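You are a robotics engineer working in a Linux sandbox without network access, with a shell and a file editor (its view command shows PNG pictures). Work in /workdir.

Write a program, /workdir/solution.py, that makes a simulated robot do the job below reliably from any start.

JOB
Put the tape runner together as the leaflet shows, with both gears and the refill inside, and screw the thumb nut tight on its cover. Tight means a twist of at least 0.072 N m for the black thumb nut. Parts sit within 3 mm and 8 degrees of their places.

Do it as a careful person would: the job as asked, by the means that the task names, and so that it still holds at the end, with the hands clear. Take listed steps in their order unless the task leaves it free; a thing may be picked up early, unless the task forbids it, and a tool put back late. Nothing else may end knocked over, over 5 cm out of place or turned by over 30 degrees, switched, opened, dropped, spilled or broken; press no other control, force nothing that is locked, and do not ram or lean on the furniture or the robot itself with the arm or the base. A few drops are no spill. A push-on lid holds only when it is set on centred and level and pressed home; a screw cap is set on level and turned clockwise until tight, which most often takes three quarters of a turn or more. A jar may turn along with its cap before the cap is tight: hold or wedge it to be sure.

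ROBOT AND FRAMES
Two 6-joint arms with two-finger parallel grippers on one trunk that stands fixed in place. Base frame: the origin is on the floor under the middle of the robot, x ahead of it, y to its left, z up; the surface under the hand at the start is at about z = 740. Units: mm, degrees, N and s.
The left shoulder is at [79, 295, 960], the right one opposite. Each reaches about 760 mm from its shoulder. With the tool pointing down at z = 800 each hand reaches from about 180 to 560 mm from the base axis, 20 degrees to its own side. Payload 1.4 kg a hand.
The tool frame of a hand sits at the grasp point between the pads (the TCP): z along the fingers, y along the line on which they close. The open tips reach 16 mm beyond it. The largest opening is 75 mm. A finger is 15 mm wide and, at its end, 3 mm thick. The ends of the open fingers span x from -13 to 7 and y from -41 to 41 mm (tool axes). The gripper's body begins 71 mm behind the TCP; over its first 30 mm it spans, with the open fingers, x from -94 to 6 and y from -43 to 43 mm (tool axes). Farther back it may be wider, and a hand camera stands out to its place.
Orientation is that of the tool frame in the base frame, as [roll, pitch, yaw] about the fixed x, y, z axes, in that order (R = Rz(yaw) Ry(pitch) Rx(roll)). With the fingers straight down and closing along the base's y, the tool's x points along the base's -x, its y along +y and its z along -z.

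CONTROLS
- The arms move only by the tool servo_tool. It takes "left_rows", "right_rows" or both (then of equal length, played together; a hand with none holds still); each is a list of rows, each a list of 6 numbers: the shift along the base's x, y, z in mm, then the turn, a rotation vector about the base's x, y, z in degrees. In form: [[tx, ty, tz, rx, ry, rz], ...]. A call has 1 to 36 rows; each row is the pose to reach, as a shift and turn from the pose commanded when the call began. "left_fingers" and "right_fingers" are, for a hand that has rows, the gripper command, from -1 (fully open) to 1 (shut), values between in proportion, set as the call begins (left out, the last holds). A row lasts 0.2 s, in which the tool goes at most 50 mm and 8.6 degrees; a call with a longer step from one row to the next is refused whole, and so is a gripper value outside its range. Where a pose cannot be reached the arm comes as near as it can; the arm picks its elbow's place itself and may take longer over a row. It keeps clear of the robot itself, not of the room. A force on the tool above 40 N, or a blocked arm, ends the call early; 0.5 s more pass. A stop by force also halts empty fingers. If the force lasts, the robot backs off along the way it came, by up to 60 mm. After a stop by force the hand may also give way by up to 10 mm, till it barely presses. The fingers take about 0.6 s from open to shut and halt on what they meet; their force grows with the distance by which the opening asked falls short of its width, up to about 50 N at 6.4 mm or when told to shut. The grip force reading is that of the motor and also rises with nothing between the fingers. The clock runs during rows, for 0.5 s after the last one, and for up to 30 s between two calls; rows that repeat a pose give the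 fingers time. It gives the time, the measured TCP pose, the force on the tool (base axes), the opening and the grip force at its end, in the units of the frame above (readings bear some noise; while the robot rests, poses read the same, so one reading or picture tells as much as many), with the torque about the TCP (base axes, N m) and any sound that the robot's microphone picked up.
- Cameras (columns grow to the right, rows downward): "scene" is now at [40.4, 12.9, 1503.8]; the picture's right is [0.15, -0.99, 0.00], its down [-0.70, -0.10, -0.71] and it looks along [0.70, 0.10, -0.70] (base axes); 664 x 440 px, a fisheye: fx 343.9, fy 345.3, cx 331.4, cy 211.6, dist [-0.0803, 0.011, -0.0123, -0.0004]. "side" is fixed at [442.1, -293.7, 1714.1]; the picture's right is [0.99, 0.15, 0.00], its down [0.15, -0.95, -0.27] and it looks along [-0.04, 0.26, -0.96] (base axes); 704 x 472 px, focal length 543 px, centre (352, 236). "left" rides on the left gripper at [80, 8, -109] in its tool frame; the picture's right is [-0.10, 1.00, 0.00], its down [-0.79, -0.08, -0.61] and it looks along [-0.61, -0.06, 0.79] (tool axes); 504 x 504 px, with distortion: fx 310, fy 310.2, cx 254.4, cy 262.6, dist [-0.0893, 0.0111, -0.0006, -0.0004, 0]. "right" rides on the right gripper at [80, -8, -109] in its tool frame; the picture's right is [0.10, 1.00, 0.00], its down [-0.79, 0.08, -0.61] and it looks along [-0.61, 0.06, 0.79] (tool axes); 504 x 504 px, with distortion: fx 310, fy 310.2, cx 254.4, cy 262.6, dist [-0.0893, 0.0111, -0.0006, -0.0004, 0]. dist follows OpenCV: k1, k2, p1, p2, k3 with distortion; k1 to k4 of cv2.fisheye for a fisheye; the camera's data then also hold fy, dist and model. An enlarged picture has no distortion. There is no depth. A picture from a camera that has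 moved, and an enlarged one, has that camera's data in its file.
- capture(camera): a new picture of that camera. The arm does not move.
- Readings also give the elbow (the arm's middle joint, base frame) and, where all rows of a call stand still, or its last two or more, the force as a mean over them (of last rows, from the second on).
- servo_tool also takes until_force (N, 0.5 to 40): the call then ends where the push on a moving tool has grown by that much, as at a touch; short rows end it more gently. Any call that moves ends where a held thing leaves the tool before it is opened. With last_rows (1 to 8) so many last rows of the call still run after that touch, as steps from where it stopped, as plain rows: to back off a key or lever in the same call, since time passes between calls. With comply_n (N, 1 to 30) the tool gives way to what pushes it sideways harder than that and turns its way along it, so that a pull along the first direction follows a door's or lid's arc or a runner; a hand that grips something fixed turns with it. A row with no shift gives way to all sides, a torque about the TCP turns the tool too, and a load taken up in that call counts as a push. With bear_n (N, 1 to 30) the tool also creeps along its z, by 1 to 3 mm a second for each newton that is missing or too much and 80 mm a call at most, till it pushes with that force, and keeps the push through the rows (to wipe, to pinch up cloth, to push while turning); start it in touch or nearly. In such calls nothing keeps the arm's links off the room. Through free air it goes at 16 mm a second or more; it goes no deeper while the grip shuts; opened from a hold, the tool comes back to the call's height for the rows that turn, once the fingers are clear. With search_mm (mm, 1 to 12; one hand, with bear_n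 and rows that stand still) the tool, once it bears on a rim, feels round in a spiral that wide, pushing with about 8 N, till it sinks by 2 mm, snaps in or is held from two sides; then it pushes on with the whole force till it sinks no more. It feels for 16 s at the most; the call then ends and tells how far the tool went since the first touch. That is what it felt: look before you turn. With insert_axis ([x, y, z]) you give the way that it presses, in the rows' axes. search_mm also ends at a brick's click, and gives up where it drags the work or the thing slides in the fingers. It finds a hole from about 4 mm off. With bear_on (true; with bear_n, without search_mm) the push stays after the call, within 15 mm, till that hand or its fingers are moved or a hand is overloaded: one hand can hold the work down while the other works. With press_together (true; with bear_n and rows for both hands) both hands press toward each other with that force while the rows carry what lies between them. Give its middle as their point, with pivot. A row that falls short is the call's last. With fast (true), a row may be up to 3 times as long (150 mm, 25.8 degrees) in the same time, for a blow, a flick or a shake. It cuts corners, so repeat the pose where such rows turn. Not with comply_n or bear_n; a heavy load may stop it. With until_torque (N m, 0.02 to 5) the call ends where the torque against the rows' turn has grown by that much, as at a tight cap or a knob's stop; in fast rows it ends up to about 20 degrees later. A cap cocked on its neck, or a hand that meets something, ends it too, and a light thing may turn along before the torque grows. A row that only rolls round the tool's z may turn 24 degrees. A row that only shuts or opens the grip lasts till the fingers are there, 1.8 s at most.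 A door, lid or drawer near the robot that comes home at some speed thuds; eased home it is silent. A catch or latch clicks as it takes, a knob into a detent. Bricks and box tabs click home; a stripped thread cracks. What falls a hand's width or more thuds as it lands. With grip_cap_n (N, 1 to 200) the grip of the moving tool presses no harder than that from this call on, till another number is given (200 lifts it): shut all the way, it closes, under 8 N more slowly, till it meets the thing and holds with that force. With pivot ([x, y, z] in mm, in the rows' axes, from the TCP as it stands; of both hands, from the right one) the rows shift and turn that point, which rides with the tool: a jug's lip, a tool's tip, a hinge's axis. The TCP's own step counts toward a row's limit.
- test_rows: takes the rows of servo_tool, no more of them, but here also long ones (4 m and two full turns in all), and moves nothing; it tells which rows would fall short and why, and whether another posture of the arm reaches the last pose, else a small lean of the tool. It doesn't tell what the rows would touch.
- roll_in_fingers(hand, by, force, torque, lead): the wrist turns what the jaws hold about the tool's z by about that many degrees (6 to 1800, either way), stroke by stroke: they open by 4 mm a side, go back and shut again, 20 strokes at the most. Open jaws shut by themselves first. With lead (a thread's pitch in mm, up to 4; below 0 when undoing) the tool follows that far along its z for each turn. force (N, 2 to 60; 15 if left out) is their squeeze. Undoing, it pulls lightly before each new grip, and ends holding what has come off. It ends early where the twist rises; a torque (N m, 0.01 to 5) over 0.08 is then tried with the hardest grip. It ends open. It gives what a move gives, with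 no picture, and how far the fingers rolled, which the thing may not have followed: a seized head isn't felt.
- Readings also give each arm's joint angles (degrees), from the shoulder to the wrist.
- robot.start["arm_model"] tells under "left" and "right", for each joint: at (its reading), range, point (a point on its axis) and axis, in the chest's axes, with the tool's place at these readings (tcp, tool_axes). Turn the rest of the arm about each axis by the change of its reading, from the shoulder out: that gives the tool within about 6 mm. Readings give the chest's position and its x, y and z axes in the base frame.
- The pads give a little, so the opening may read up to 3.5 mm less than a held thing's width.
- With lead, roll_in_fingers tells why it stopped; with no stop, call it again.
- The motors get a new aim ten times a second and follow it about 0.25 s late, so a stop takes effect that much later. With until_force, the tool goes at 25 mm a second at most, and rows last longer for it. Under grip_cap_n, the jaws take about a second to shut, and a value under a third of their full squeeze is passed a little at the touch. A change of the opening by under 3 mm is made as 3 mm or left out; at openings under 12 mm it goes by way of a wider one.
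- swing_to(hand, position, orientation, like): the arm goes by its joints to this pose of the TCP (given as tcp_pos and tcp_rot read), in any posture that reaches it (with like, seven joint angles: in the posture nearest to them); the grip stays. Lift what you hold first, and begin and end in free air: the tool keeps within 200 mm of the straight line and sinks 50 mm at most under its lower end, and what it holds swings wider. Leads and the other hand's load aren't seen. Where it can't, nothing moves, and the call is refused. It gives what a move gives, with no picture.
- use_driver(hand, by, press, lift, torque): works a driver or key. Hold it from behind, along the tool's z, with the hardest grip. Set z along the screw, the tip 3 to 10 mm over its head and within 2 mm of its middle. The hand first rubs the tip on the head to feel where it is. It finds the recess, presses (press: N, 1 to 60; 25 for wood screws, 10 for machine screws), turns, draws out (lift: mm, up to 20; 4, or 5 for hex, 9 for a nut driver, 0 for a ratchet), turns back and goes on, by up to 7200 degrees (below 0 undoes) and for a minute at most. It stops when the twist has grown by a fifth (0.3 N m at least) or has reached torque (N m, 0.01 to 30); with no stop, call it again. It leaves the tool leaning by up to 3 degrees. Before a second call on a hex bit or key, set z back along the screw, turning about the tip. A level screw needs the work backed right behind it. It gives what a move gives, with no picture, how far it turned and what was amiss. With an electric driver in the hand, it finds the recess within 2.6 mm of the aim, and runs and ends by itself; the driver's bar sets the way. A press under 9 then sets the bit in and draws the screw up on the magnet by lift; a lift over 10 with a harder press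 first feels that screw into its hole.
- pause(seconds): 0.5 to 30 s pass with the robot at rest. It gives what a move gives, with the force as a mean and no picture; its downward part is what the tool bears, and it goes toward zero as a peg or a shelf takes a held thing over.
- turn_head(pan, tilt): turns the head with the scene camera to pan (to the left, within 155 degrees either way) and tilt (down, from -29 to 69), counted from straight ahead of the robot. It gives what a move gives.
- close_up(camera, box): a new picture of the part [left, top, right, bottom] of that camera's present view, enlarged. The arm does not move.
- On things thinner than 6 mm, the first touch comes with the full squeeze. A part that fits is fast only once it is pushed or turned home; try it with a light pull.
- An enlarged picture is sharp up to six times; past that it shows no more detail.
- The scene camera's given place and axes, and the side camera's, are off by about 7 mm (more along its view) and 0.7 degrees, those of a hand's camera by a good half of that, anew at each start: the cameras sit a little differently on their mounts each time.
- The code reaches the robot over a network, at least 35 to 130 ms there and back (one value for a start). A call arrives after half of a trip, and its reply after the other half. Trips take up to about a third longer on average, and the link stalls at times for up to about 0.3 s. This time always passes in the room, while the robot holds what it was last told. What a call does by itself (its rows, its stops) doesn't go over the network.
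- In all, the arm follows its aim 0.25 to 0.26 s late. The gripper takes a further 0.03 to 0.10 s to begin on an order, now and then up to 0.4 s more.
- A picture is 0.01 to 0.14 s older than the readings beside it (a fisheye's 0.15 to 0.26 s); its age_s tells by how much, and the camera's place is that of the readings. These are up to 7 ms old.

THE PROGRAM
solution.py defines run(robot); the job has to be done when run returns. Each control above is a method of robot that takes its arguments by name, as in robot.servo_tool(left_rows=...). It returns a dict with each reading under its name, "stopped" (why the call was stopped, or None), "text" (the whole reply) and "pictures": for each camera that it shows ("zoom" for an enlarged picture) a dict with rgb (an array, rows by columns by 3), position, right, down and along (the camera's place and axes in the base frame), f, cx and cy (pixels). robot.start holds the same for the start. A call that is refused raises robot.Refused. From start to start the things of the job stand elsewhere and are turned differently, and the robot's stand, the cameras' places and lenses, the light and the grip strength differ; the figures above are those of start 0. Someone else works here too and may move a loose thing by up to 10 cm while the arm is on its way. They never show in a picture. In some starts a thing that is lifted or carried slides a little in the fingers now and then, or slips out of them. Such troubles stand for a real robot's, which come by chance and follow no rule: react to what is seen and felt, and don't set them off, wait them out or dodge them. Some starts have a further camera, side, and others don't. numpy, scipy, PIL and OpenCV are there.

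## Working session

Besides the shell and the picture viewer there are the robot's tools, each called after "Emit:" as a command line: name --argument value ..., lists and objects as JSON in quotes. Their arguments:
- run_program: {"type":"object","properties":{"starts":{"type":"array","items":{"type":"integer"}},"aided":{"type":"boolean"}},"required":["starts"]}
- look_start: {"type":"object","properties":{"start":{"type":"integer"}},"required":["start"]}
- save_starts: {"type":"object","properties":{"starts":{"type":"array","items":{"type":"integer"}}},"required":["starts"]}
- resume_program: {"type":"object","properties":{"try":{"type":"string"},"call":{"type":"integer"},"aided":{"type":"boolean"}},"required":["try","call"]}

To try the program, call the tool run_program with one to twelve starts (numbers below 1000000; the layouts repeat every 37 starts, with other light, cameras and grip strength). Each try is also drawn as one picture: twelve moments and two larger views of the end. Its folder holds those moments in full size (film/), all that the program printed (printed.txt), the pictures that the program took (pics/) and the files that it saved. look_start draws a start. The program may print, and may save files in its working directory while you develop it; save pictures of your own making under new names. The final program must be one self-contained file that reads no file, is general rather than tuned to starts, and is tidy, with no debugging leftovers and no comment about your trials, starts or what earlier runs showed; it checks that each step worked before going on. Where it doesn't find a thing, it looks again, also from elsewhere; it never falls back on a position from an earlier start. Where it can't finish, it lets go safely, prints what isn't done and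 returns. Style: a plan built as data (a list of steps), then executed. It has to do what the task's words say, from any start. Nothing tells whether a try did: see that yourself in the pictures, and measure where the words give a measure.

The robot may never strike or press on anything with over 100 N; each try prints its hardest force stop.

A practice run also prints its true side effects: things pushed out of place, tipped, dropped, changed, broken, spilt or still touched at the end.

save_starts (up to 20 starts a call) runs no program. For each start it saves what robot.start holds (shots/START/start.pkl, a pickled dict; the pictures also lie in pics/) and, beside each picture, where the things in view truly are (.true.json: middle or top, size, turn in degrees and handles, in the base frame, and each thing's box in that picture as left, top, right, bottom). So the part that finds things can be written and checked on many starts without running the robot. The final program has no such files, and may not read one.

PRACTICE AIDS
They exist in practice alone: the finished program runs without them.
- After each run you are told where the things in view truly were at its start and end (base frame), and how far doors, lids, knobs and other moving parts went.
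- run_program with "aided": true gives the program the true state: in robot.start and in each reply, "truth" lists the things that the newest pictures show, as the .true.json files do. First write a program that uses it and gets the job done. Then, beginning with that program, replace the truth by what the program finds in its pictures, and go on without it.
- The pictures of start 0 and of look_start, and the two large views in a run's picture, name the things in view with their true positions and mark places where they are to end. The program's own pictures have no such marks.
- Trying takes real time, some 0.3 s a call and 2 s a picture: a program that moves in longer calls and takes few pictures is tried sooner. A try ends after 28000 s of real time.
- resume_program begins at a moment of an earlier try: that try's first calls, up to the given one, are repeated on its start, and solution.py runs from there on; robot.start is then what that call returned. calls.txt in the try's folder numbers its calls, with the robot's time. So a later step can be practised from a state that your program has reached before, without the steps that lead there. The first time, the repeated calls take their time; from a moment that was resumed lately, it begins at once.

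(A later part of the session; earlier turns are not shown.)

```bash
cd /workdir; cat src/p1*.py src/p2*.py src/p3*.py
```

```text
"""Put the tape runner together: red gear, blue gear, refill, cover, thumb nut.

The head camera finds the parts.  Each arm calibrates itself against the shell, so that
poses are kept in one level frame that is tied to the shell.  Hand cameras measure the
parts, lying or held, by fitting edge models.  Units are mm, degrees and N.
"""
import itertools
from dataclasses import dataclass, field

import cv2
import numpy as np
from scipy.linalg import block_diag
from scipy.optimize import least_squares
from scipy.spatial.transform import Rotation


class Trouble(Exception):
    """An action did not work out, and the step has to be tried again."""


# ----------------------------------------------------------------------------- geometry

def cos_sin(angle):
    return np.cos(np.radians(angle)), np.sin(np.radians(angle))


def rot_x(angle):
    c, s = cos_sin(angle)
    return np.array([[1, 0, 0], [0, c, -s], [0, s, c]])


def rot_y(angle):
    c, s = cos_sin(angle)
    return np.array([[c, 0, s], [0, 1, 0], [-s, 0, c]])


def rot_z(angle):
    c, s = cos_sin(angle)
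    return np.array([[c, -s, 0], [s, c, 0], [0, 0, 1]])


def pose(rotation=np.eye(3), at=(0, 0, 0)):
    matrix = np.eye(4)
    matrix[:3, :3], matrix[:3, 3] = rotation, at
    return matrix


def invert(frame):
    return pose(frame[:3, :3].T, -frame[:3, :3].T @ frame[:3, 3])


def apply(frame, points):
    return np.asarray(points, float) @ frame[:3, :3].T + frame[:3, 3]


def moved(frame, shift=(0, 0, 0), turn=(0, 0, 0)):
    """The frame shifted, and turned about its own origin, in the outer axes."""
    return pose(Rotation.from_rotvec(turn, degrees=True).as_matrix() @ frame[:3, :3], frame[:3, 3] + shift)


def raised(frame, height):
    return pose(frame[:3, :3], frame[:3, 3] + [0, 0, height])


def levelled(frame, height=None):
    """The frame without its tilt, at its own height or the given one."""
    return pose(rot_z(bearing(frame[:, 0])), (*frame[:2, 3], frame[2, 3] if height is None else height))


def difference(goal, frame):
    """Shift and rotation vector that take the frame to the goal."""
    turn = Rotation.from_matrix(goal[:3, :3] @ frame[:3, :3].T).as_rotvec(degrees=True)
    return np.r_[goal[:3, 3] - frame[:3, 3], turn]


def tilt_of(frame):
    return np.degrees(np.arccos(np.clip(frame[2, 2], -1, 1)))


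def bearing(vector):
    return np.degrees(np.arctan2(vector[1], vector[0]))


# -------------------------------------------------------------------------------- parts

# An edge is known by the colour mix that is higher on its inner side; "any" has no sign.
MIXES = {"red": (1, -1, 0), "blue": (-1, 0, 1), "teal": (-1, .6, .4), "yellow": (0, 1, -1),
         "white": (0, 0, 1), "black": (-.2, -.8, 0), "light": (.33, .34, .33),
         "dim": (-.33, -.34, -.33), "any": (.33, .34, .33)}
MIX_INDEX = {None: -1, **{name: index for index, name in enumerate(MIXES)}}
MIX_WEIGHTS = np.array(list(MIXES.values()), np.float32)
IS_HUE = np.abs(MIX_WEIGHTS.sum(1)) < .1


def arc(x, radius, count, start=0, end=360):
    """Points and outward normals of an arc about (x, 0)."""
    normals = np.column_stack(cos_sin(start + (end - start) * (np.arange(count) + .5) / count))
    return np.c_[normals * radius + [x, 0], normals]


def teardrop(back, length, nose, count, reach=None):
    """Outline round two circles; with reach, it is open and its sides end at that share."""
    angle = np.degrees(np.arccos((back - nose) / length))
    pieces = [arc(0, back, 3 * count, angle, 360 - angle)]
    if reach is None:
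        pieces.append(arc(length, nose, 2 * count, -angle, angle))
    share = (reach or 1) * (np.arange(2 * count)[:, None] + .5) / (2 * count)
    for normal in (np.array(cos_sin(angle)), np.array(cos_sin(-angle))):
        points = (1 - share) * back * normal + share * (nose * normal + [length, 0])
        pieces.append(np.c_[points, np.tile(normal, (2 * count, 1))])
    return np.vstack(pieces)


def bar(start, end, half_width, count):
    return np.array([[x, side * half_width, 0, side] for side in (1, -1) for x in np.linspace(start, end, count)])


def rim(outline, z, near, far, teeth=0):
    """Edge samples: point, normal, tangent, mix on the near and the far side, half a tooth pitch."""
    return np.array([[x, y, z, nx, ny, 0, -ny, nx, 0, MIX_INDEX[near], MIX_INDEX[far], teeth]
                     for x, y, nx, ny in outline])


@dataclass(eq=False)
class Part:
    """The origin lies in the underside, on the main bore; x points to the nose."""
    name: str
    colour: str
    rims: list                # edges that are fixed to the part
    solids: list              # (x, radius, length, end radius, bottom, top)
    flanks: list = field(default_factory=list)  # (x, radius, bottom, top, mix) of upright cylinders
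    round: bool = True
    gloss: float = 0          # sides that face the eye less than this mirror the board
    grip_width: float = 0
    grip_floor: float = 0     # the finger tips stay above this height on the part
    grip_force: float = 20
    grip_skews: tuple = (0,)  # turns of the fingers from square across an oblong part
    seat: tuple = (0, 0, 0)   # its place on the shell
    guide: float = 0          # height over the seat at which it first meets a stud or hub
    spans: tuple = (0,)       # room that the hand wants there for turning it

    @property
    def radius(self):
        return self.solids[0][1]

    @property
    def height(self):
        return max(solid[5] for solid in self.solids)

    def shell_points(self):
        """For each solid, points round its bottom and top."""
        for x, radius, length, end, bottom, top in self.solids:
            ring = np.vstack([arc(x, radius, 20), arc(x + length, end, 12)])[:, :2]
            yield np.vstack([np.c_[ring, np.full(len(ring), z)] for z in (bottom, top)])

    def points(self):
        return np.vstack(list(self.shell_points()))

    def middle(self):
        points = self.points()
        return (points.min(0) + points.max(0)) / 2

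    def span(self):
        return np.ptp(self.points()[:, 0])

    def distance(self, points):
        """Signed distance of points, given in the part's frame, from its solids."""
        gaps = []
        for x, radius, length, end, bottom, top in self.solids:
            along, across = points[..., 0] - x, np.abs(points[..., 1])
            taper = (radius - end) / length if length else 0
            foot = np.clip(along - across * taper / np.sqrt(1 - taper ** 2), 0, length)
            sideways = np.hypot(along - foot, across) - (radius - taper * foot)
            gaps.append(np.maximum(sideways, np.maximum(bottom - points[..., 2], points[..., 2] - top)))
        return np.min(gaps, 0)

    def edges(self, eye):
        """The edge samples that are in sight from the eye, and the mix of each."""
        rows = list(self.rims)
        for x, radius, bottom, top, mix in self.flanks:
            sight = eye[:2] - [x, 0]
            spread = np.degrees(np.arccos(min(1, radius / np.hypot(*sight))))
            for c, s in (cos_sin(bearing(sight) + spread), cos_sin(bearing(sight) - spread)):
                rows.append([[x + radius * c, radius * s, z, c, s, 0, 0, 0, 1, MIX_INDEX[mix], MIX_INDEX[mix], 0]
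                             for z in np.linspace(bottom, top, 6)])
        rows = np.vstack(rows)
        rays = eye - rows[:, :3]
        rays /= np.linalg.norm(rays, axis=1, keepdims=True)
        facing = (rays * rows[:, 3:6]).sum(1)
        mixes = np.where(facing > self.gloss, rows[:, 9], rows[:, 10]).astype(int)
        probes = rays[:, None] * np.geomspace(1, 40, 28)[:, None]
        seen = (mixes >= 0) & (self.distance(rows[:, None, :3] + probes).min(1) > -.15)
        backed = (self.distance(rows[:, None, :3] - probes).min(1) < -.1) & ((facing < 0) | (facing > self.gloss))
        mixes[backed & (mixes == MIX_INDEX[self.colour])] = MIX_INDEX["any"]
        return rows[seen], mixes[seen]


def gear(name, colour, radius, hub, bore, **details):
    rims = [rim(arc(0, radius - .05, 80), -.2, colour, None, 1), rim(arc(0, radius, 80), 2.85, None, colour, 1),
            rim(arc(0, bore, 40), 14, "dim", "dim"), rim(arc(0, hub, 30), 12.8, "any", "any"),
            rim(arc(0, hub - 1.2, 24), 14, "any", "any"), rim(arc(0, hub, 24), 2.9, "any", None)]
    solids = [(0, radius, 0, radius, 0, 2.9), (0, hub, 0, hub, 2, 12.8), (0, hub - 1.2, 0, hub - 1.2, 2, 14)]
    return Part(name, colour, rims, solids, [(0, hub, 4, 12, "any")], grip_width=2 * hub, grip_floor=7, **details)


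SHELL = Part(
    "shell", "black",
    [rim(teardrop(26.9, 69.9, 12.9, 14), -.3, "black", None), rim(teardrop(26.9, 69.9, 12.9, 14), 2.15, None, "black"),
     rim(teardrop(24.37, 69.9, 10.5, 12, .85), 6.87, "any", "black"),
     rim(teardrop(23.02, 69.9, 9.14, 12, .85), 6.87, "any", "any"),
     rim(arc(31, 2.2, 20), 14.85, "light", "light"), rim(arc(0, 3, 24), 19.2, "light", None)],
    [(0, 26.9, 69.9, 12.9, 0, 2.15), (0, 24.37, 62, 12, 2, 6.87), (0, 3, 0, 3, 2, 19.2), (0, 2.5, 0, 2.5, 19, 27),
     (31, 2.2, 0, 2.2, 2, 14.85)],
    [(0, 2.55, 21.7, 24.6, "light"), (0, 3, 8.7, 17.2, "any"), (31, 2.2, 7.7, 12.7, "any")], round=False)
RED_GEAR = gear("red gear", "red", 19.66, 7.03, 3.52, seat=(0, 0, 2.2), guide=25)
BLUE_GEAR = gear("blue gear", "blue", 12.64, 6.03, 2.73, seat=(31, 0, 2.2), guide=13)
REFILL = Part(
    "refill", "yellow",
    [rim(arc(0, 18.46, 70), 10, "any", "yellow"), rim(arc(0, 18.46, 40, 85, 300), 1.5, "yellow", None),
     rim(arc(0, 9.8, 44), 10, "white", "white"), rim(arc(0, 7.58, 36), 10, "dim", "dim"),
     rim(arc(31.1, 10.9, 44), 10, "any", "yellow"), rim(arc(31.1, 8.79, 40), 10, "white", "white"),
     rim(arc(31.1, 6.58, 32), 10, "dim", "dim"), rim(arc(86.33, 3.63, 24), 9.84, "black", "black"),
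     rim(bar(46, 79, 2.12, 14), 10, "any", "white")],
    [(0, 18.46, 0, 18.46, 0, 10), (31.1, 10.9, 0, 10.9, 0, 10), (44, 3.6, 42.3, 3.6, 0, 9.8)],
    round=False, grip_width=36.9, grip_floor=4.3, grip_skews=(0, 10, -10, 25, 40), seat=(0, 0, 5.2), guide=11)
COVER = Part(
    "cover", "teal",
    [rim(teardrop(26.85, 69.9, 12.73, 18), 17.6, "any", "teal"), rim(arc(69.9, 12.73, 30, -78, 78), 15.6, "teal", None),
     rim(teardrop(26.9, 69.9, 12.93, 18, .78), 0, "teal", None), rim(arc(0, 3.58, 30), 17.6, "any", "any")],
    [(0, 26.85, 69.9, 12.73, 15.6, 17.6), (0, 26.85, 44, 17.9, 0, 17.6)],
    round=False, gloss=.35, grip_width=53.7, grip_floor=7, grip_skews=(0, 8, -8, 25, -25, 42, -42),
    seat=(0, 0, 2.2), guide=9.5)
NUT = Part(
    "thumb nut", "black",
    [rim(arc(0, 11, 70), 9.1, None, "black", .7), rim(arc(0, 11, 70), .7, "black", None, .7),
     rim(arc(0, 2.85, 24), 8.9, "dim", "dim"), rim(arc(0, 3.37, 24), 9.55, "any", "any"),
     rim(arc(0, 6.8, 30), 9.95, "any", "any"), rim(arc(0, 6.15, 30), 9.55, "any", "any")],
    [(0, 11, 0, 11, .7, 8.9), (0, 7, 0, 7, 0, 8.9)], [(0, 11, 1, 8.5, "black")],
    grip_width=22, grip_floor=2.5, grip_force=24, seat=(0, 0, 25), guide=2, spans=(180, 150, 120, 90, 60))
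THREAD = 5.2  # from the nut's seat, where the thread takes it, down to the cover

BOARD_TOP, BOARD_THICKNESS = 749, 9
BOARD_MIDDLE, BOARD_HALF = np.array([24, -35]), np.array([250, 130])  # from the shell in its cradle
LEAFLET_FOOT = 150                                                     # along the shell's y


# ------------------------------------------------------------------------------- vision

def camera_pose(data):
    return pose(np.column_stack([data["right"], data["down"], data["along"]]), data["position"])


def raw_pixels(lens, camera, points):
    """Where points show in a camera's plain, distorted picture."""
    seen = apply(invert(camera), points)
    plane = seen[:, :2] / np.maximum(seen[:, 2:], 1)
    radius = np.linalg.norm(plane, axis=1, keepdims=True) + 1e-9
    k = lens.get("dist", (0, 0, 0, 0))
    if lens.get("model") == "fisheye":
        angle = np.arctan(radius)
        plane *= angle / radius * (1 + sum(k[i] * angle ** (2 * i + 2) for i in range(4)))
    else:
        plane *= 1 + k[0] * radius ** 2 + k[1] * radius ** 4
    return plane * [lens["f"], lens.get("fy", lens["f"])] + [lens["cx"], lens["cy"]]


def box_round(lens, camera, points):
    """A square box inside the plain picture that holds the points."""
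    pixels, size = raw_pixels(lens, camera, points), np.array(lens["rgb"].shape[1::-1])
    side = int(np.clip(np.ptp(pixels, axis=0).max(), size[0] / 6, size.min()))
    corner = np.clip((pixels.min(0) + pixels.max(0) - side) / 2, 0, size - side).astype(int)
    return [int(value) for value in (*corner, *(corner + side))]


def logarithm(colours):
    """Colours on a scale where differences between channels do not depend on the light."""
    return 100 * np.log(colours + 12)


class Picture:
    """An enlarged picture, with its camera's pose and a mask of what is hidden."""

    def __init__(self, data, camera):
        self.camera, self.f, self.centre = camera, data["f"], np.array([data["cx"], data["cy"]])
        self.plain = cv2.GaussianBlur(data["rgb"].astype(np.float32), (0, 0), .8)
        self.size = np.array(self.plain.shape[1::-1])
        self.hidden = np.zeros(self.plain.shape[:2], np.uint8)

    def project(self, points):
        seen = apply(invert(self.camera), points)
        return seen[..., :2] / np.maximum(seen[..., 2:], 1) * self.f + self.centre

    def sample(self, grid):
        return cv2.remap(self.plain, grid.astype(np.float32), None, cv2.INTER_LINEAR, borderMode=cv2.BORDER_REPLICATE)

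    def map(self, cells):
        """The logarithms of the colours at these points, and which of them are in view."""
        pixels = self.project(cells)
        at = np.clip(pixels, 0, self.size - 1).astype(int)
        return logarithm(self.sample(pixels)), (np.abs(pixels - at).max(-1) < 1) & (self.hidden[at[..., 1], at[..., 0]] == 0)

    def hide(self, hulls, margin=1.2):
        """Leave out of all fits what lies behind these convex point sets."""
        for points in hulls:
            outline = cv2.convexHull(np.clip(self.project(points), -2e4, 2e4).astype(np.int32))
            depth = apply(invert(self.camera), points)[:, 2].max()
            cv2.fillConvexPoly(self.hidden, outline, 1)
            cv2.polylines(self.hidden, [outline], True, 1, max(1, int(2 * margin * self.f / depth)))
        return self


class Outline:
    """The visible edge samples of a part at some pose, as they lie in a picture."""

    def __init__(self, part, picture, place, faint=True):
        rows, mixes = part.edges(apply(invert(place), picture.camera[:3, 3]))
        pixels = picture.project(apply(place, rows[:, :3]))
        keep = ((pixels > 4) & (pixels < picture.size - 5)).all(1) & (faint | (mixes != MIX_INDEX["any"]))
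        keep[keep] = picture.hidden[pixels[keep, 1].astype(int), pixels[keep, 0].astype(int)] == 0
        rows, self.mixes, self.pixels = rows[keep], mixes[keep], pixels[keep]
        self.picture, self.points, self.share = picture, rows[:, :3], keep.mean()
        outward, along = (100 * (picture.project(apply(place, self.points + .01 * rows[:, k:k + 3])) - self.pixels)
                          for k in (3, 6))
        scale = np.linalg.norm(along, axis=1, keepdims=True)
        self.tangents = along / scale
        self.normals = self.tangents[:, ::-1] * [1, -1]
        self.normals *= np.sign((outward * self.normals).sum(1, keepdims=True))
        self.teeth = rows[:, 11:] * scale

    def match(self, reach, by_hue=False):
        """For each sample, how far along its normal the picture's edge lies, and how clear it is."""
        step = max(1, reach / 14)
        count = int(np.ceil(reach / step)) + 2
        offsets = np.arange(-count, count + 1) * step
        spread = self.tangents * np.where(self.teeth > 0, self.teeth, 2)
        grid = (self.pixels[:, None, None] + self.normals[:, None, None] * offsets[:, None, None]
                + spread[:, None, None] * np.linspace(-1, 1, 9)[:, None]).reshape(len(spread), -1, 2)
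        colours = self.picture.sample(grid)
        if by_hue:
            colours = np.where(IS_HUE[self.mixes, None, None], logarithm(colours), colours)
        values = np.einsum("ijk,ik->ij", colours, MIX_WEIGHTS[self.mixes]).reshape(len(spread), -1, 9)
        values = np.where(self.teeth > 0, values.max(2), values.mean(2))
        drop = values[:, :-2] - values[:, 2:]
        drop = np.where(self.mixes[:, None] == MIX_INDEX["any"], np.abs(drop), drop)
        before, here, after, offsets = drop[:, :-2], drop[:, 1:-1], drop[:, 2:], offsets[2:-2]
        peaks = np.where((here >= before) & (here >= after), here, 0)
        best = np.arange(len(spread)), np.argmax(peaks * np.exp(-.5 * (offsets / (.8 * reach)) ** 2), 1)
        bend = np.minimum(before[best] - 2 * here[best] + after[best], -1e-6)
        fine = np.clip(.5 * (before[best] - after[best]) / bend, -.6, .6)
        return offsets[best[1]] + fine * step, np.clip((peaks[best] - 3) / 12, 0, 1)


def align(part, picture, place, reach, turns=(0,)):
    """Shift the part across the view, and turn it, to where its colours agree best."""
    soft = cv2.GaussianBlur(picture.plain, (0, 0), 2)
    mixed = np.where(IS_HUE, logarithm(soft) @ MIX_WEIGHTS.T, soft @ MIX_WEIGHTS.T)
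    depth = apply(invert(picture.camera), place[:3, 3])[2]
    steps = np.arange(-int(reach * picture.f / depth / 4), int(reach * picture.f / depth / 4) + 1) * 4
    shifts = np.stack(np.meshgrid(steps, steps), -1).reshape(-1, 1, 2)
    best_score, best = -np.inf, place
    for turn in turns:
        turned = place @ pose(rot_z(turn))
        outline = Outline(part, picture, turned, faint=False)
        if len(outline.pixels) < 20:
            continue
        some = slice(None, None, max(1, len(outline.pixels) // 80))
        sides = []
        for side in (-4, 4):
            at = np.clip((outline.pixels + side * outline.normals)[some].astype(int) + shifts, 0, picture.size - 1)
            sides.append(mixed[at[..., 1], at[..., 0], outline.mixes[some]])
        scores = np.clip(sides[0] - sides[1], -25, 40).mean(1)
        if scores.max() > best_score:
            shift = picture.camera[:3, :2] @ shifts[scores.argmax(), 0] * depth / picture.f
            best_score, best = scores.max(), moved(turned, shift)
    return best


def trust(shift, turn, axes=np.eye(3)):
    """Weights of a prior pose that is unsure by this much along and about the given axes."""
    return block_diag(*(axes / np.square(spread) @ axes.T for spread in (shift, turn)))


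def refine(part, picture, place, prior, stiffness, reaches=(20, 14, 10, 6, 6, 4, 3, 3)):
    """Fit the part's pose to the picture's edges; returns it with the share of edges that were met."""
    for reach in reaches:
        outline = Outline(part, picture, place, faint=reach < 5)
        if len(outline.pixels) < 20:
            return prior, 0
        offsets, clarity = outline.match(reach, by_hue=reach >= 5)
        found = outline.pixels + outline.normals * offsets[:, None]
        worth = np.where(outline.mixes == MIX_INDEX["any"], .25, 1)
        for narrowing in (1, .7, .5, .4, .35):
            points = apply(place, outline.points)
            seen = apply(invert(picture.camera), points)
            slope = np.c_[outline.normals, -(outline.normals * seen[:, :2]).sum(1) / seen[:, 2]]
            slope = (slope * picture.f / seen[:, 2:]) @ picture.camera[:3, :3].T
            jacobian = np.c_[slope, np.radians(np.cross(points - place[:3, 3], slope))]
            misses = ((found - picture.project(points)) * outline.normals).sum(1)
            weights = worth * clarity / (1 + (misses / (reach * narrowing + .3)) ** 2) ** 2 / (reach + 1) ** 2
            step = np.linalg.solve(jacobian.T @ (jacobian * weights[:, None]) + stiffness,
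                                   jacobian.T @ (weights * misses) + stiffness @ difference(prior, place))
            place = moved(place, step[:3], step[3:])
    return place, float(np.average(clarity * (np.abs(misses) < 1.5), weights=worth))


def best_of(fits):
    return max(fits, key=lambda fit: fit[1], default=(None, 0))


def fit_near(part, picture, prior, stiffness):
    """The best fit of a part that is expected within a few millimetres of the prior."""
    fits = [refine(part, picture, prior, prior, stiffness, (14, 10, 6, 6, 4, 3, 3))]
    for shift in [(0, 0)] + list(arc(0, 1.6, 6)[:, :2]):
        if best_of(fits)[1] < .88:
            fits.append(refine(part, picture, moved(prior, (*shift, 0)), prior, stiffness, (6, 5, 4, 3, 3)))
    return best_of(fits)


def search(part, picture, guesses, reach, stiffness, turns=(0,)):
    """The best fit that grows from any of the guessed poses."""
    fits = []
    for guess in guesses:
        start = align(part, picture, guess, reach, turns)
        fits.append(refine(part, picture, start, pose(start[:3, :3], guess[:3, 3]), stiffness))
    return best_of(fits)


def standing_out(logs, colour):
    """A map that is high where the picture has a part's colour."""
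    r, g, b = np.moveaxis(logs, -1, 0)
    return {"red": r - np.maximum(g, b), "blue": b - np.maximum(r, g), "teal": np.minimum(g, b) - r,
            "yellow": 2 * np.minimum(r, g) - r - b, "black": -np.maximum(np.maximum(r, g), b)}[colour]


def blobs(top_view, part, allowed, count):
    """Cells of a top view, 1 mm each, where a patch of the part's colour and size lies."""
    reach = int(part.radius * 1.3 + 10)
    radii = np.hypot(*np.mgrid[-reach:reach + 1, -reach:reach + 1])
    inner, outer = radii < .85 * part.radius, (radii > 1.3 * part.radius + 2) & (radii <= reach)
    kernel = (inner / inner.sum() - outer / outer.sum()).astype(np.float32)
    colour = standing_out(top_view, part.colour)
    score = np.where(allowed, cv2.filter2D(np.maximum(colour, np.median(colour)), -1, kernel), 0)
    cells, least = [], max(8, .4 * score.max())
    while len(cells) < count and score.max() > least:
        row, column = np.unravel_index(score.argmax(), score.shape)
        cells.append((row, column))
        cv2.circle(score, (int(column), int(row)), int(2.2 * part.radius), 0, -1)
    return cells


def finger_tip(picture, expected):
    """The pixel at the top of the dark finger whose flank passes the expected points."""
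    grey = picture.plain.mean(2)
    on_finger = np.clip(picture.project(expected), 0, picture.size - 1).astype(int)
    shade = grey[on_finger[:, 1], on_finger[:, 0]]
    dark, backdrop = shade.min(), np.median(grey[:len(grey) // 6])
    if backdrop < 1.5 * dark:
        return None
    _, labels = cv2.connectedComponents((grey < dark + .45 * (backdrop - dark)).astype(np.uint8))
    column, row = on_finger[shade.argmin()]
    rows, columns = np.nonzero(labels == labels[row, column])
    top = rows <= rows.min() + .2 * picture.f / 140
    return np.array([columns[top].mean(), rows.min() - .5]) if rows.min() > 2 else None
```

```bash
cd /workdir; cat src/p4*.py src/p5*.py
```

```text
# --------------------------------------------------------------------------------- arms

DOWN = np.diag([-1., 1., -1.])
TOOL_OFFSET = np.array([44, 0, 166.3])
UPPER_ARM, FOREARM, WRIST = 264, np.array([245, 0, 60]), np.array([0, 0, -74])
LOWEST, HIGHEST = np.array([-100, -60, 24, -85, 20, -116]), np.array([100, 100, 142, 85, 160, 116])
PARKED = np.array([-43, 7, 115, 58, 90, 0])
PLAY = np.array([.125, .03, 0, .03, .06, 0])  # by how much each link trails its motor
OPEN = 75
GRIPPER_BODY = np.array(list(itertools.product((-94, -44, 6), (-43, 0, 43), (-71, -130))))
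CAMERA_BODY = np.array(list(itertools.product((60, 100), (-30, 0, 30), (-92, -128))))


def forward(side, q):
    """Tool pose at the six joint angles; side is 1 for the left arm and -1 for the right."""
    swing, pitch = rot_z(-side * q[0]), rot_y(q[1] + q[2] + q[3] - 180)
    wrist = [20, 0, 0] + rot_y(q[1]) @ [0, 0, UPPER_ARM] + rot_y(q[1] + q[2] - 90) @ FOREARM + pitch @ WRIST
    rotation = swing @ pitch @ rot_x(side * (q[4] - 90)) @ rot_z(side * q[5]) @ DOWN
    return pose(rotation, [60, 300 * side, 960] + swing @ wrist + rotation @ TOOL_OFFSET)


def inverse(side, goal):
    """Joint angles for a tool pose, or None beyond the arm's length."""
    wrist = goal[:3, 3] - goal[:3, :3] @ TOOL_OFFSET - [60, 300 * side, 960]
    swing = bearing(wrist)
    local = rot_z(-swing) @ goal[:3, :3] @ DOWN
    roll, pitch = np.degrees(np.arcsin(np.clip(-local[1, 2], -1, 1))), bearing(local[[2, 0], 2])
    out, _, up = [np.hypot(*wrist[:2]) - 20, 0, wrist[2]] - rot_y(pitch) @ WRIST
    forearm = np.linalg.norm(FOREARM)
    cosine = (out ** 2 + up ** 2 - UPPER_ARM ** 2 - forearm ** 2) / (2 * UPPER_ARM * forearm)
    if abs(cosine) > 1:
        return None
    bend = np.arccos(cosine)
    shoulder = bearing([up, out]) - bearing([UPPER_ARM + forearm * cosine, forearm * np.sin(bend)])
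    elbow = np.degrees(bend) + bearing(FOREARM[::2])
    return np.array([-side * swing, shoulder, elbow, pitch + 180 - shoulder - elbow, 90 + side * roll,
                     side * bearing(local[1, [1, 0]])])


def finger_hulls(width):
    """Convex pieces of both fingers, in the tool's frame."""
    sections = ((16, -4.5, 7, 3), (-2, -19.5, 7, 5.5), (-40, -50, 7, 24))  # z, x from, x to, thickness
    return [np.array([[x, side * (width / 2 + y), z] for z, back, front, thickness in pair
                      for x in (back, front) for y in (0, thickness)])
            for side in (1, -1) for pair in (sections[:2], sections[1:])]


def hand_points(width):
    """Corners of the fingers, the gripper's body and the camera, in the tool's frame."""
    return np.vstack(finger_hulls(width) + [GRIPPER_BODY, CAMERA_BODY])


class Link:
    """The robot's controls, with the newest readings."""

    def __init__(self, robot):
        self.robot, self.readings = robot, robot.start

    def call(self, control, **arguments):
        try:
            reply = getattr(self.robot, control)(**arguments)
        except self.robot.Refused as refusal:
            raise Trouble(f"{control} was refused: {refusal}") from refusal
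        if "left_tcp_pos" in reply:
            self.readings = reply
        return reply

    def close_up(self, camera, box):
        return self.call("close_up", camera=camera, box=box)["pictures"]["zoom"]


class Arm:
    """One arm.  Its poses are true ones: the readings, corrected by the calibration."""

    def __init__(self, link, name):
        self.link, self.name, self.side = link, name, 1 if name == "left" else -1
        self.lens = link.readings["pictures"][name]
        self.drawn_mount = invert(self.read_pose()) @ camera_pose(self.lens)
        self.adopt(np.zeros(18))
        self.slack = np.zeros(6)
        self.parked = False
        self.load = None  # (part, its pose in the tool's frame) while something is held

    def adopt(self, errors):
        """Take on joint zero errors and the errors of the camera's mount and of the base."""
        self.zero = errors[:6]
        self.mount = moved(self.drawn_mount, errors[6:9], errors[9:12])
        shoulder = pose(at=(60, 300 * self.side, 960))
        self.base = moved(shoulder, errors[12:15], errors[15:18]) @ invert(shoulder)

    def reading(self, name):
        return np.array(self.link.readings[f"{self.name}_{name}"])

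    def read_pose(self):
        return pose(Rotation.from_euler("xyz", self.reading("tcp_rot"), degrees=True).as_matrix(),
                    self.reading("tcp_pos"))

    def joints(self):
        q = inverse(self.side, self.read_pose())
        return (self.reading("joint angles")[[0, 1, 3, 4, 5, 6]] if q is None else q) + self.slack

    def tool(self, q=None):
        return self.base @ forward(self.side, (self.joints() if q is None else q) + self.zero)

    def solve(self, goal):
        q = inverse(self.side, invert(self.base) @ goal)
        if q is None or (q - self.zero < LOWEST).any() or (q - self.zero > HIGHEST).any():
            return None
        return q - self.zero

    def reach(self, goal):
        q = self.solve(goal)
        if q is None:
            raise Trouble(f"a pose is beyond the {self.name} arm's reach")
        return q

    def strain(self, goal):
        """How near a pose takes the joints to their ends, or the hand to the chest; infinite if too near."""
        q = self.solve(goal)
        if q is None:
            return np.inf
        ahead = min(apply(invert(self.base) @ goal, self.mount[:3, 3])[0] - 159,
                    apply(forward(self.side, q), GRIPPER_BODY)[:, 0].min() - 172)
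        margin = np.r_[np.minimum(q - LOWEST, HIGHEST - q) / [1, 1, 1.3, 1, 1, .8], ahead]
        cost = np.maximum(0, 2 - margin / 10) ** 2 + np.maximum(0, 4 - margin / 2.5) ** 2
        return np.inf if margin.min() < 1.5 else cost.sum()

    def azimuth(self, point):
        return bearing(np.array(point[:2]) - [60, 300 * self.side])

    def rows(self, path, start=None):
        start = forward(self.side, self.joints() if start is None else start)
        return [difference(forward(self.side, q), start).tolist() for q in path]

    def has_lost(self):
        return self.reading("width") < self.load[0].grip_width - 6

    def servo(self, path, start=None, fingers=None, **options):
        """Shift the command as from the start to these joint angles, keeping track of the joints' play."""
        if fingers is not None:
            options[f"{self.name}_fingers"] = float(1 - 2 * min(fingers, OPEN) / OPEN)
        links = self.joints()
        reply = self.link.call("servo_tool", **{f"{self.name}_rows": self.rows(path, start)}, **options)
        motors = self.joints() - self.slack
        for q in path:
            links = np.where(np.abs(q - motors) > 1.2, q, links)
        self.slack = np.clip(links - motors, -PLAY, PLAY)
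        if self.load and self.has_lost():
            raise Trouble(f"the {self.load[0].name} slipped out of the fingers")
        return reply

    def follow(self, waypoints, step=30):
        """Go through joint waypoints in rows of limited length."""
        path, q = [], self.joints()
        for waypoint in waypoints:
            gap = difference(forward(self.side, waypoint), forward(self.side, q))
            count = int(max(np.linalg.norm(gap[:3]) / step, np.linalg.norm(gap[3:]) / 7,
                            np.abs(waypoint - q).max() / 9)) + 1
            path += list(np.linspace(q, waypoint, count + 1)[1:])
            q = waypoint
        for first in range(0, len(path), 18):
            reply = self.servo(path[first:first + 18] + path[-1:] * (first + 18 >= len(path)))
            if reply["stopped"]:
                raise Trouble(f"the {self.name} arm was stopped: {reply['stopped']}")
        if np.linalg.norm(difference(self.tool(q), self.tool())[:3]) > 25:
            raise Trouble(f"the {self.name} arm fell short")

    def route(self, goal, start, level=False):
        """Waypoints that take the TCP straight to the goal; if level, nothing dips on the way."""
        end, first = self.reach(goal), self.tool(start)
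        points = hand_points(self.reading("width"))
        if self.load:
            points = np.vstack([points, apply(self.load[1], self.load[0].points())])
        floor = min(apply(frame, points)[:, 2].min() for frame in (first, goal))
        waypoints = []
        for share in np.linspace(0, 1, 2 + int(max(np.abs(end - start).max() / 6.5,
                                                   np.linalg.norm(goal[:3, 3] - first[:3, 3]) / 28)))[1:]:
            blend = start + share * (end - start)
            frame = pose(self.tool(blend)[:3, :3], first[:3, 3] + share * (goal[:3, 3] - first[:3, 3]))
            q = self.solve(raised(frame, level * max(0, floor - apply(frame, points)[:, 2].min())))
            waypoints.append(blend if q is None else q)
        return waypoints

    def gate(self, q):
        """The drawn-in posture from which the arm comes out of, or goes back to, its parking place."""
        return np.r_[np.clip(q[0], PARKED[0], 15), PARKED[1:]]

    def way_to(self, goal):
        if not self.parked or self.solve(goal) is None:
            return self.route(goal, self.joints(), level=True)
        gate = self.gate(self.solve(goal))
        return [gate] + self.route(goal, gate, level=True)

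    def can_take(self, *goals):
        """Whether the robot agrees that the arm gets to these poses, clear of its own body."""
        path = self.way_to(goals[0])
        for goal in goals[1:]:
            path += self.route(goal, path[-1])
        path = path[::-(1 + len(path) // 34)][::-1]
        return "fall short" not in self.link.call("test_rows", **{f"{self.name}_rows": self.rows(path)})["text"]

    def travel(self, goal):
        path, self.parked = self.way_to(goal), False
        self.follow(path)

    def slide(self, goal, step=10):
        self.follow(self.route(goal, self.joints()), step)

    def rise(self, height):
        """Go straight up till the fingers and their load are at least this high over the board."""
        points = apply(self.load[1], self.load[0].points()) if self.load else hand_points(OPEN)
        for _ in range(3):
            missing = BOARD_TOP + height - apply(self.tool(), points)[:, 2].min()
            if missing > 1:
                lifts = [moved(self.tool(), rot_z(self.azimuth(self.tool()[:3, 3])) @ [-back, 0, missing + 5])
                         for back in (0, 3, 8, 20, 40)]
                self.slide(next((lift for lift in lifts if self.solve(lift) is not None), lifts[0]), 15)

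    def park(self):
        if not self.parked:
            self.rise(45)
            gate = self.gate(self.joints())
            self.follow(self.route(self.tool(gate), self.joints(), level=True) + [PARKED], 40)
            self.parked = True

    def nudge(self, step, rows=1):
        """One small move of the command: a shift and a rotation vector."""
        q = inverse(self.side, invert(self.base) @ moved(self.tool(), step[:3], step[3:]))
        if q is None:
            raise Trouble(f"the {self.name} arm is at the end of its reach")
        return self.servo(list(np.linspace(self.joints(), q - self.zero, rows + 1)[1:]))

    def settle(self, goal, sideways=.8, upright=1.2, tries=6, sink=np.inf):
        """Work off what the joints' friction leaves between the tool and the goal, unless it sinks too far."""
        for _ in range(tries):
            gap = difference(goal, self.tool())
            if gap[2] > sink or np.hypot(*gap[:2]) < sideways and abs(gap[2]) < upright and np.linalg.norm(gap[3:]) < .9:
                break
            self.nudge(np.clip(.85 * gap, -5, 5))
        return difference(goal, self.tool())

    def open(self, width=OPEN):
        self.load = None
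        self.servo([self.joints()], fingers=width)

    def shut(self, force):
        if self.servo([self.joints()] * 2, fingers=0, grip_cap_n=force)["stopped"]:
            raise Trouble("the fingers caught on something as they shut")
        return self.reading("width")

    def picture(self, points, margin=0):
        """An enlarged picture of these points and a margin round them, with the fingers masked."""
        camera = self.tool() @ self.mount
        points = np.vstack([points + camera[:3, :2] @ [margin * k, margin * k] for k in (1, -1)])
        data = self.link.close_up(self.name, box_round(self.lens, camera, points))
        fingers = [apply(self.tool(), hull) for hull in finger_hulls(self.reading("width"))]
        return Picture(data, self.tool() @ self.mount).hide(fingers)

    def viewpoints(self, target, spin=0, roll=0, lean=5, clearance=45):
        """Tool poses, the best first, from which the camera has the target in front of the fingers."""
        options = []
        for more, height in itertools.product((0, 10, 20, 30, -15), (0, 30, 70)):
            rotation = rot_z(self.azimuth(target)) @ rot_y(-lean - more) @ rot_x(roll) @ rot_z(spin) @ DOWN
            z = BOARD_TOP + clearance + height - (hand_points(OPEN) @ rotation[2]).min()
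            offset = rotation @ self.mount[:3, 3]
            for row in (-.3, 0):
                ray = rotation @ self.mount[:3, :3] @ [0, row, 1]
                if ray[2] < -.42:
                    frame = pose(rotation, target + ray * (z + offset[2] - target[2]) / ray[2] - offset)
                    options.append((self.strain(frame) + abs(more) / 12 + height / 30 + 2 * row, len(options), frame))
        return [frame for cost, _, frame in sorted(options) if np.isfinite(cost)]

    def go_to_see(self, target, **manner):
        for frame in self.viewpoints(target, **manner)[:4]:
            if self.can_take(frame):
                self.travel(frame)
                return True
        return False


# -------------------------------------------------------------------------- calibration

CALIBRATION_VIEWS = (dict(lean=10, clearance=70), dict(spin=-85, clearance=55), dict(spin=-45, lean=20, roll=18),
                     dict(lean=32), dict(spin=45, lean=20, roll=-18), dict(spin=85), dict(lean=12))
SPARE_VIEWS = (dict(spin=-25, lean=25), dict(spin=25, lean=25), dict(spin=-60, lean=10, clearance=70),
               dict(spin=60, lean=10, clearance=70))
ERROR_SPREAD = np.array([.5, 1, 1, 4, 3, 3] + [5] * 3 + [.4] * 3 + [20] * 3 + [.6, .6, 3])


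def tip_point(side, width):
    return np.array([7, side * (width / 2 + 2), 16])


def solve_errors(arm, shell, sightings, tips):
    """Give the arm the errors that best explain its sightings of the shell and of its finger tips."""
    middle = pose(at=(20, 0, 10))

    def misses(errors):
        arm.adopt(errors)
        parts = [errors / ERROR_SPREAD]
        for q, seen in sightings:
            parts.append(difference(arm.tool(q) @ arm.mount @ seen @ middle, shell @ middle) / np.repeat([.6, .25], 3))
        for point, ray in tips:
            seen = apply(invert(arm.mount), point)
            parts.append((seen[:2] - ray * seen[2]) / .15)
        return np.concatenate(parts)

    result = least_squares(misses, np.zeros(18), loss="soft_l1", x_scale=ERROR_SPREAD)
    return np.sqrt(np.mean(misses(result.x)[18:] ** 2))


def sight_tips(arm):
    """Rays to the tips of the open fingers, in the camera's frame."""
    tips = []
    for side in (1, -1):
        point = tip_point(side, arm.reading("width"))
        picture = arm.picture(apply(arm.tool(), [point]), 22)
        flank = [point + [-4, across, -down] for across in np.arange(-6, 7, 1.5) for down in (8, 12)]
        pixel = finger_tip(picture, apply(arm.tool(), flank))
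        if pixel is not None and np.linalg.norm(pixel - picture.project(apply(arm.tool(), point))) < picture.f / 25:
            tips.append((point, (pixel - picture.centre) / picture.f))
    return tips


def calibrate(arm, shell):
    """Look at the shell from several sides and work out the arm's and the camera's errors."""
    sightings, tips, misfit = [], [], np.inf
    for index, manner in enumerate(CALIBRATION_VIEWS + SPARE_VIEWS):
        if index >= len(CALIBRATION_VIEWS) and len(sightings) >= 6 and len(tips) == 2 and misfit < 1.5:
            break
        if not arm.go_to_see(apply(shell, SHELL.middle()), **manner):
            continue
        reach = 50 if not sightings else 25 if len(sightings) < 3 else 12
        picture = arm.picture(apply(shell, SHELL.points()), reach)
        guesses = [moved(shell, picture.camera[:3, 2] * depth) for depth in (0, -reach / 3, reach / 3)]
        place, quality = search(SHELL, picture, guesses, reach, trust(40, 10), (-6, -3, 0, 3, 6))
        if quality < .5:
            continue
        sightings.append((arm.joints(), invert(picture.camera) @ place))
        if len(tips) < 2 and len(sightings) >= 4:
            tips = sight_tips(arm)
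        misfit = solve_errors(arm, shell, sightings, tips)
    if len(sightings) < 4 or misfit > 3:
        raise Trouble(f"the {arm.name} arm could not be calibrated")
```

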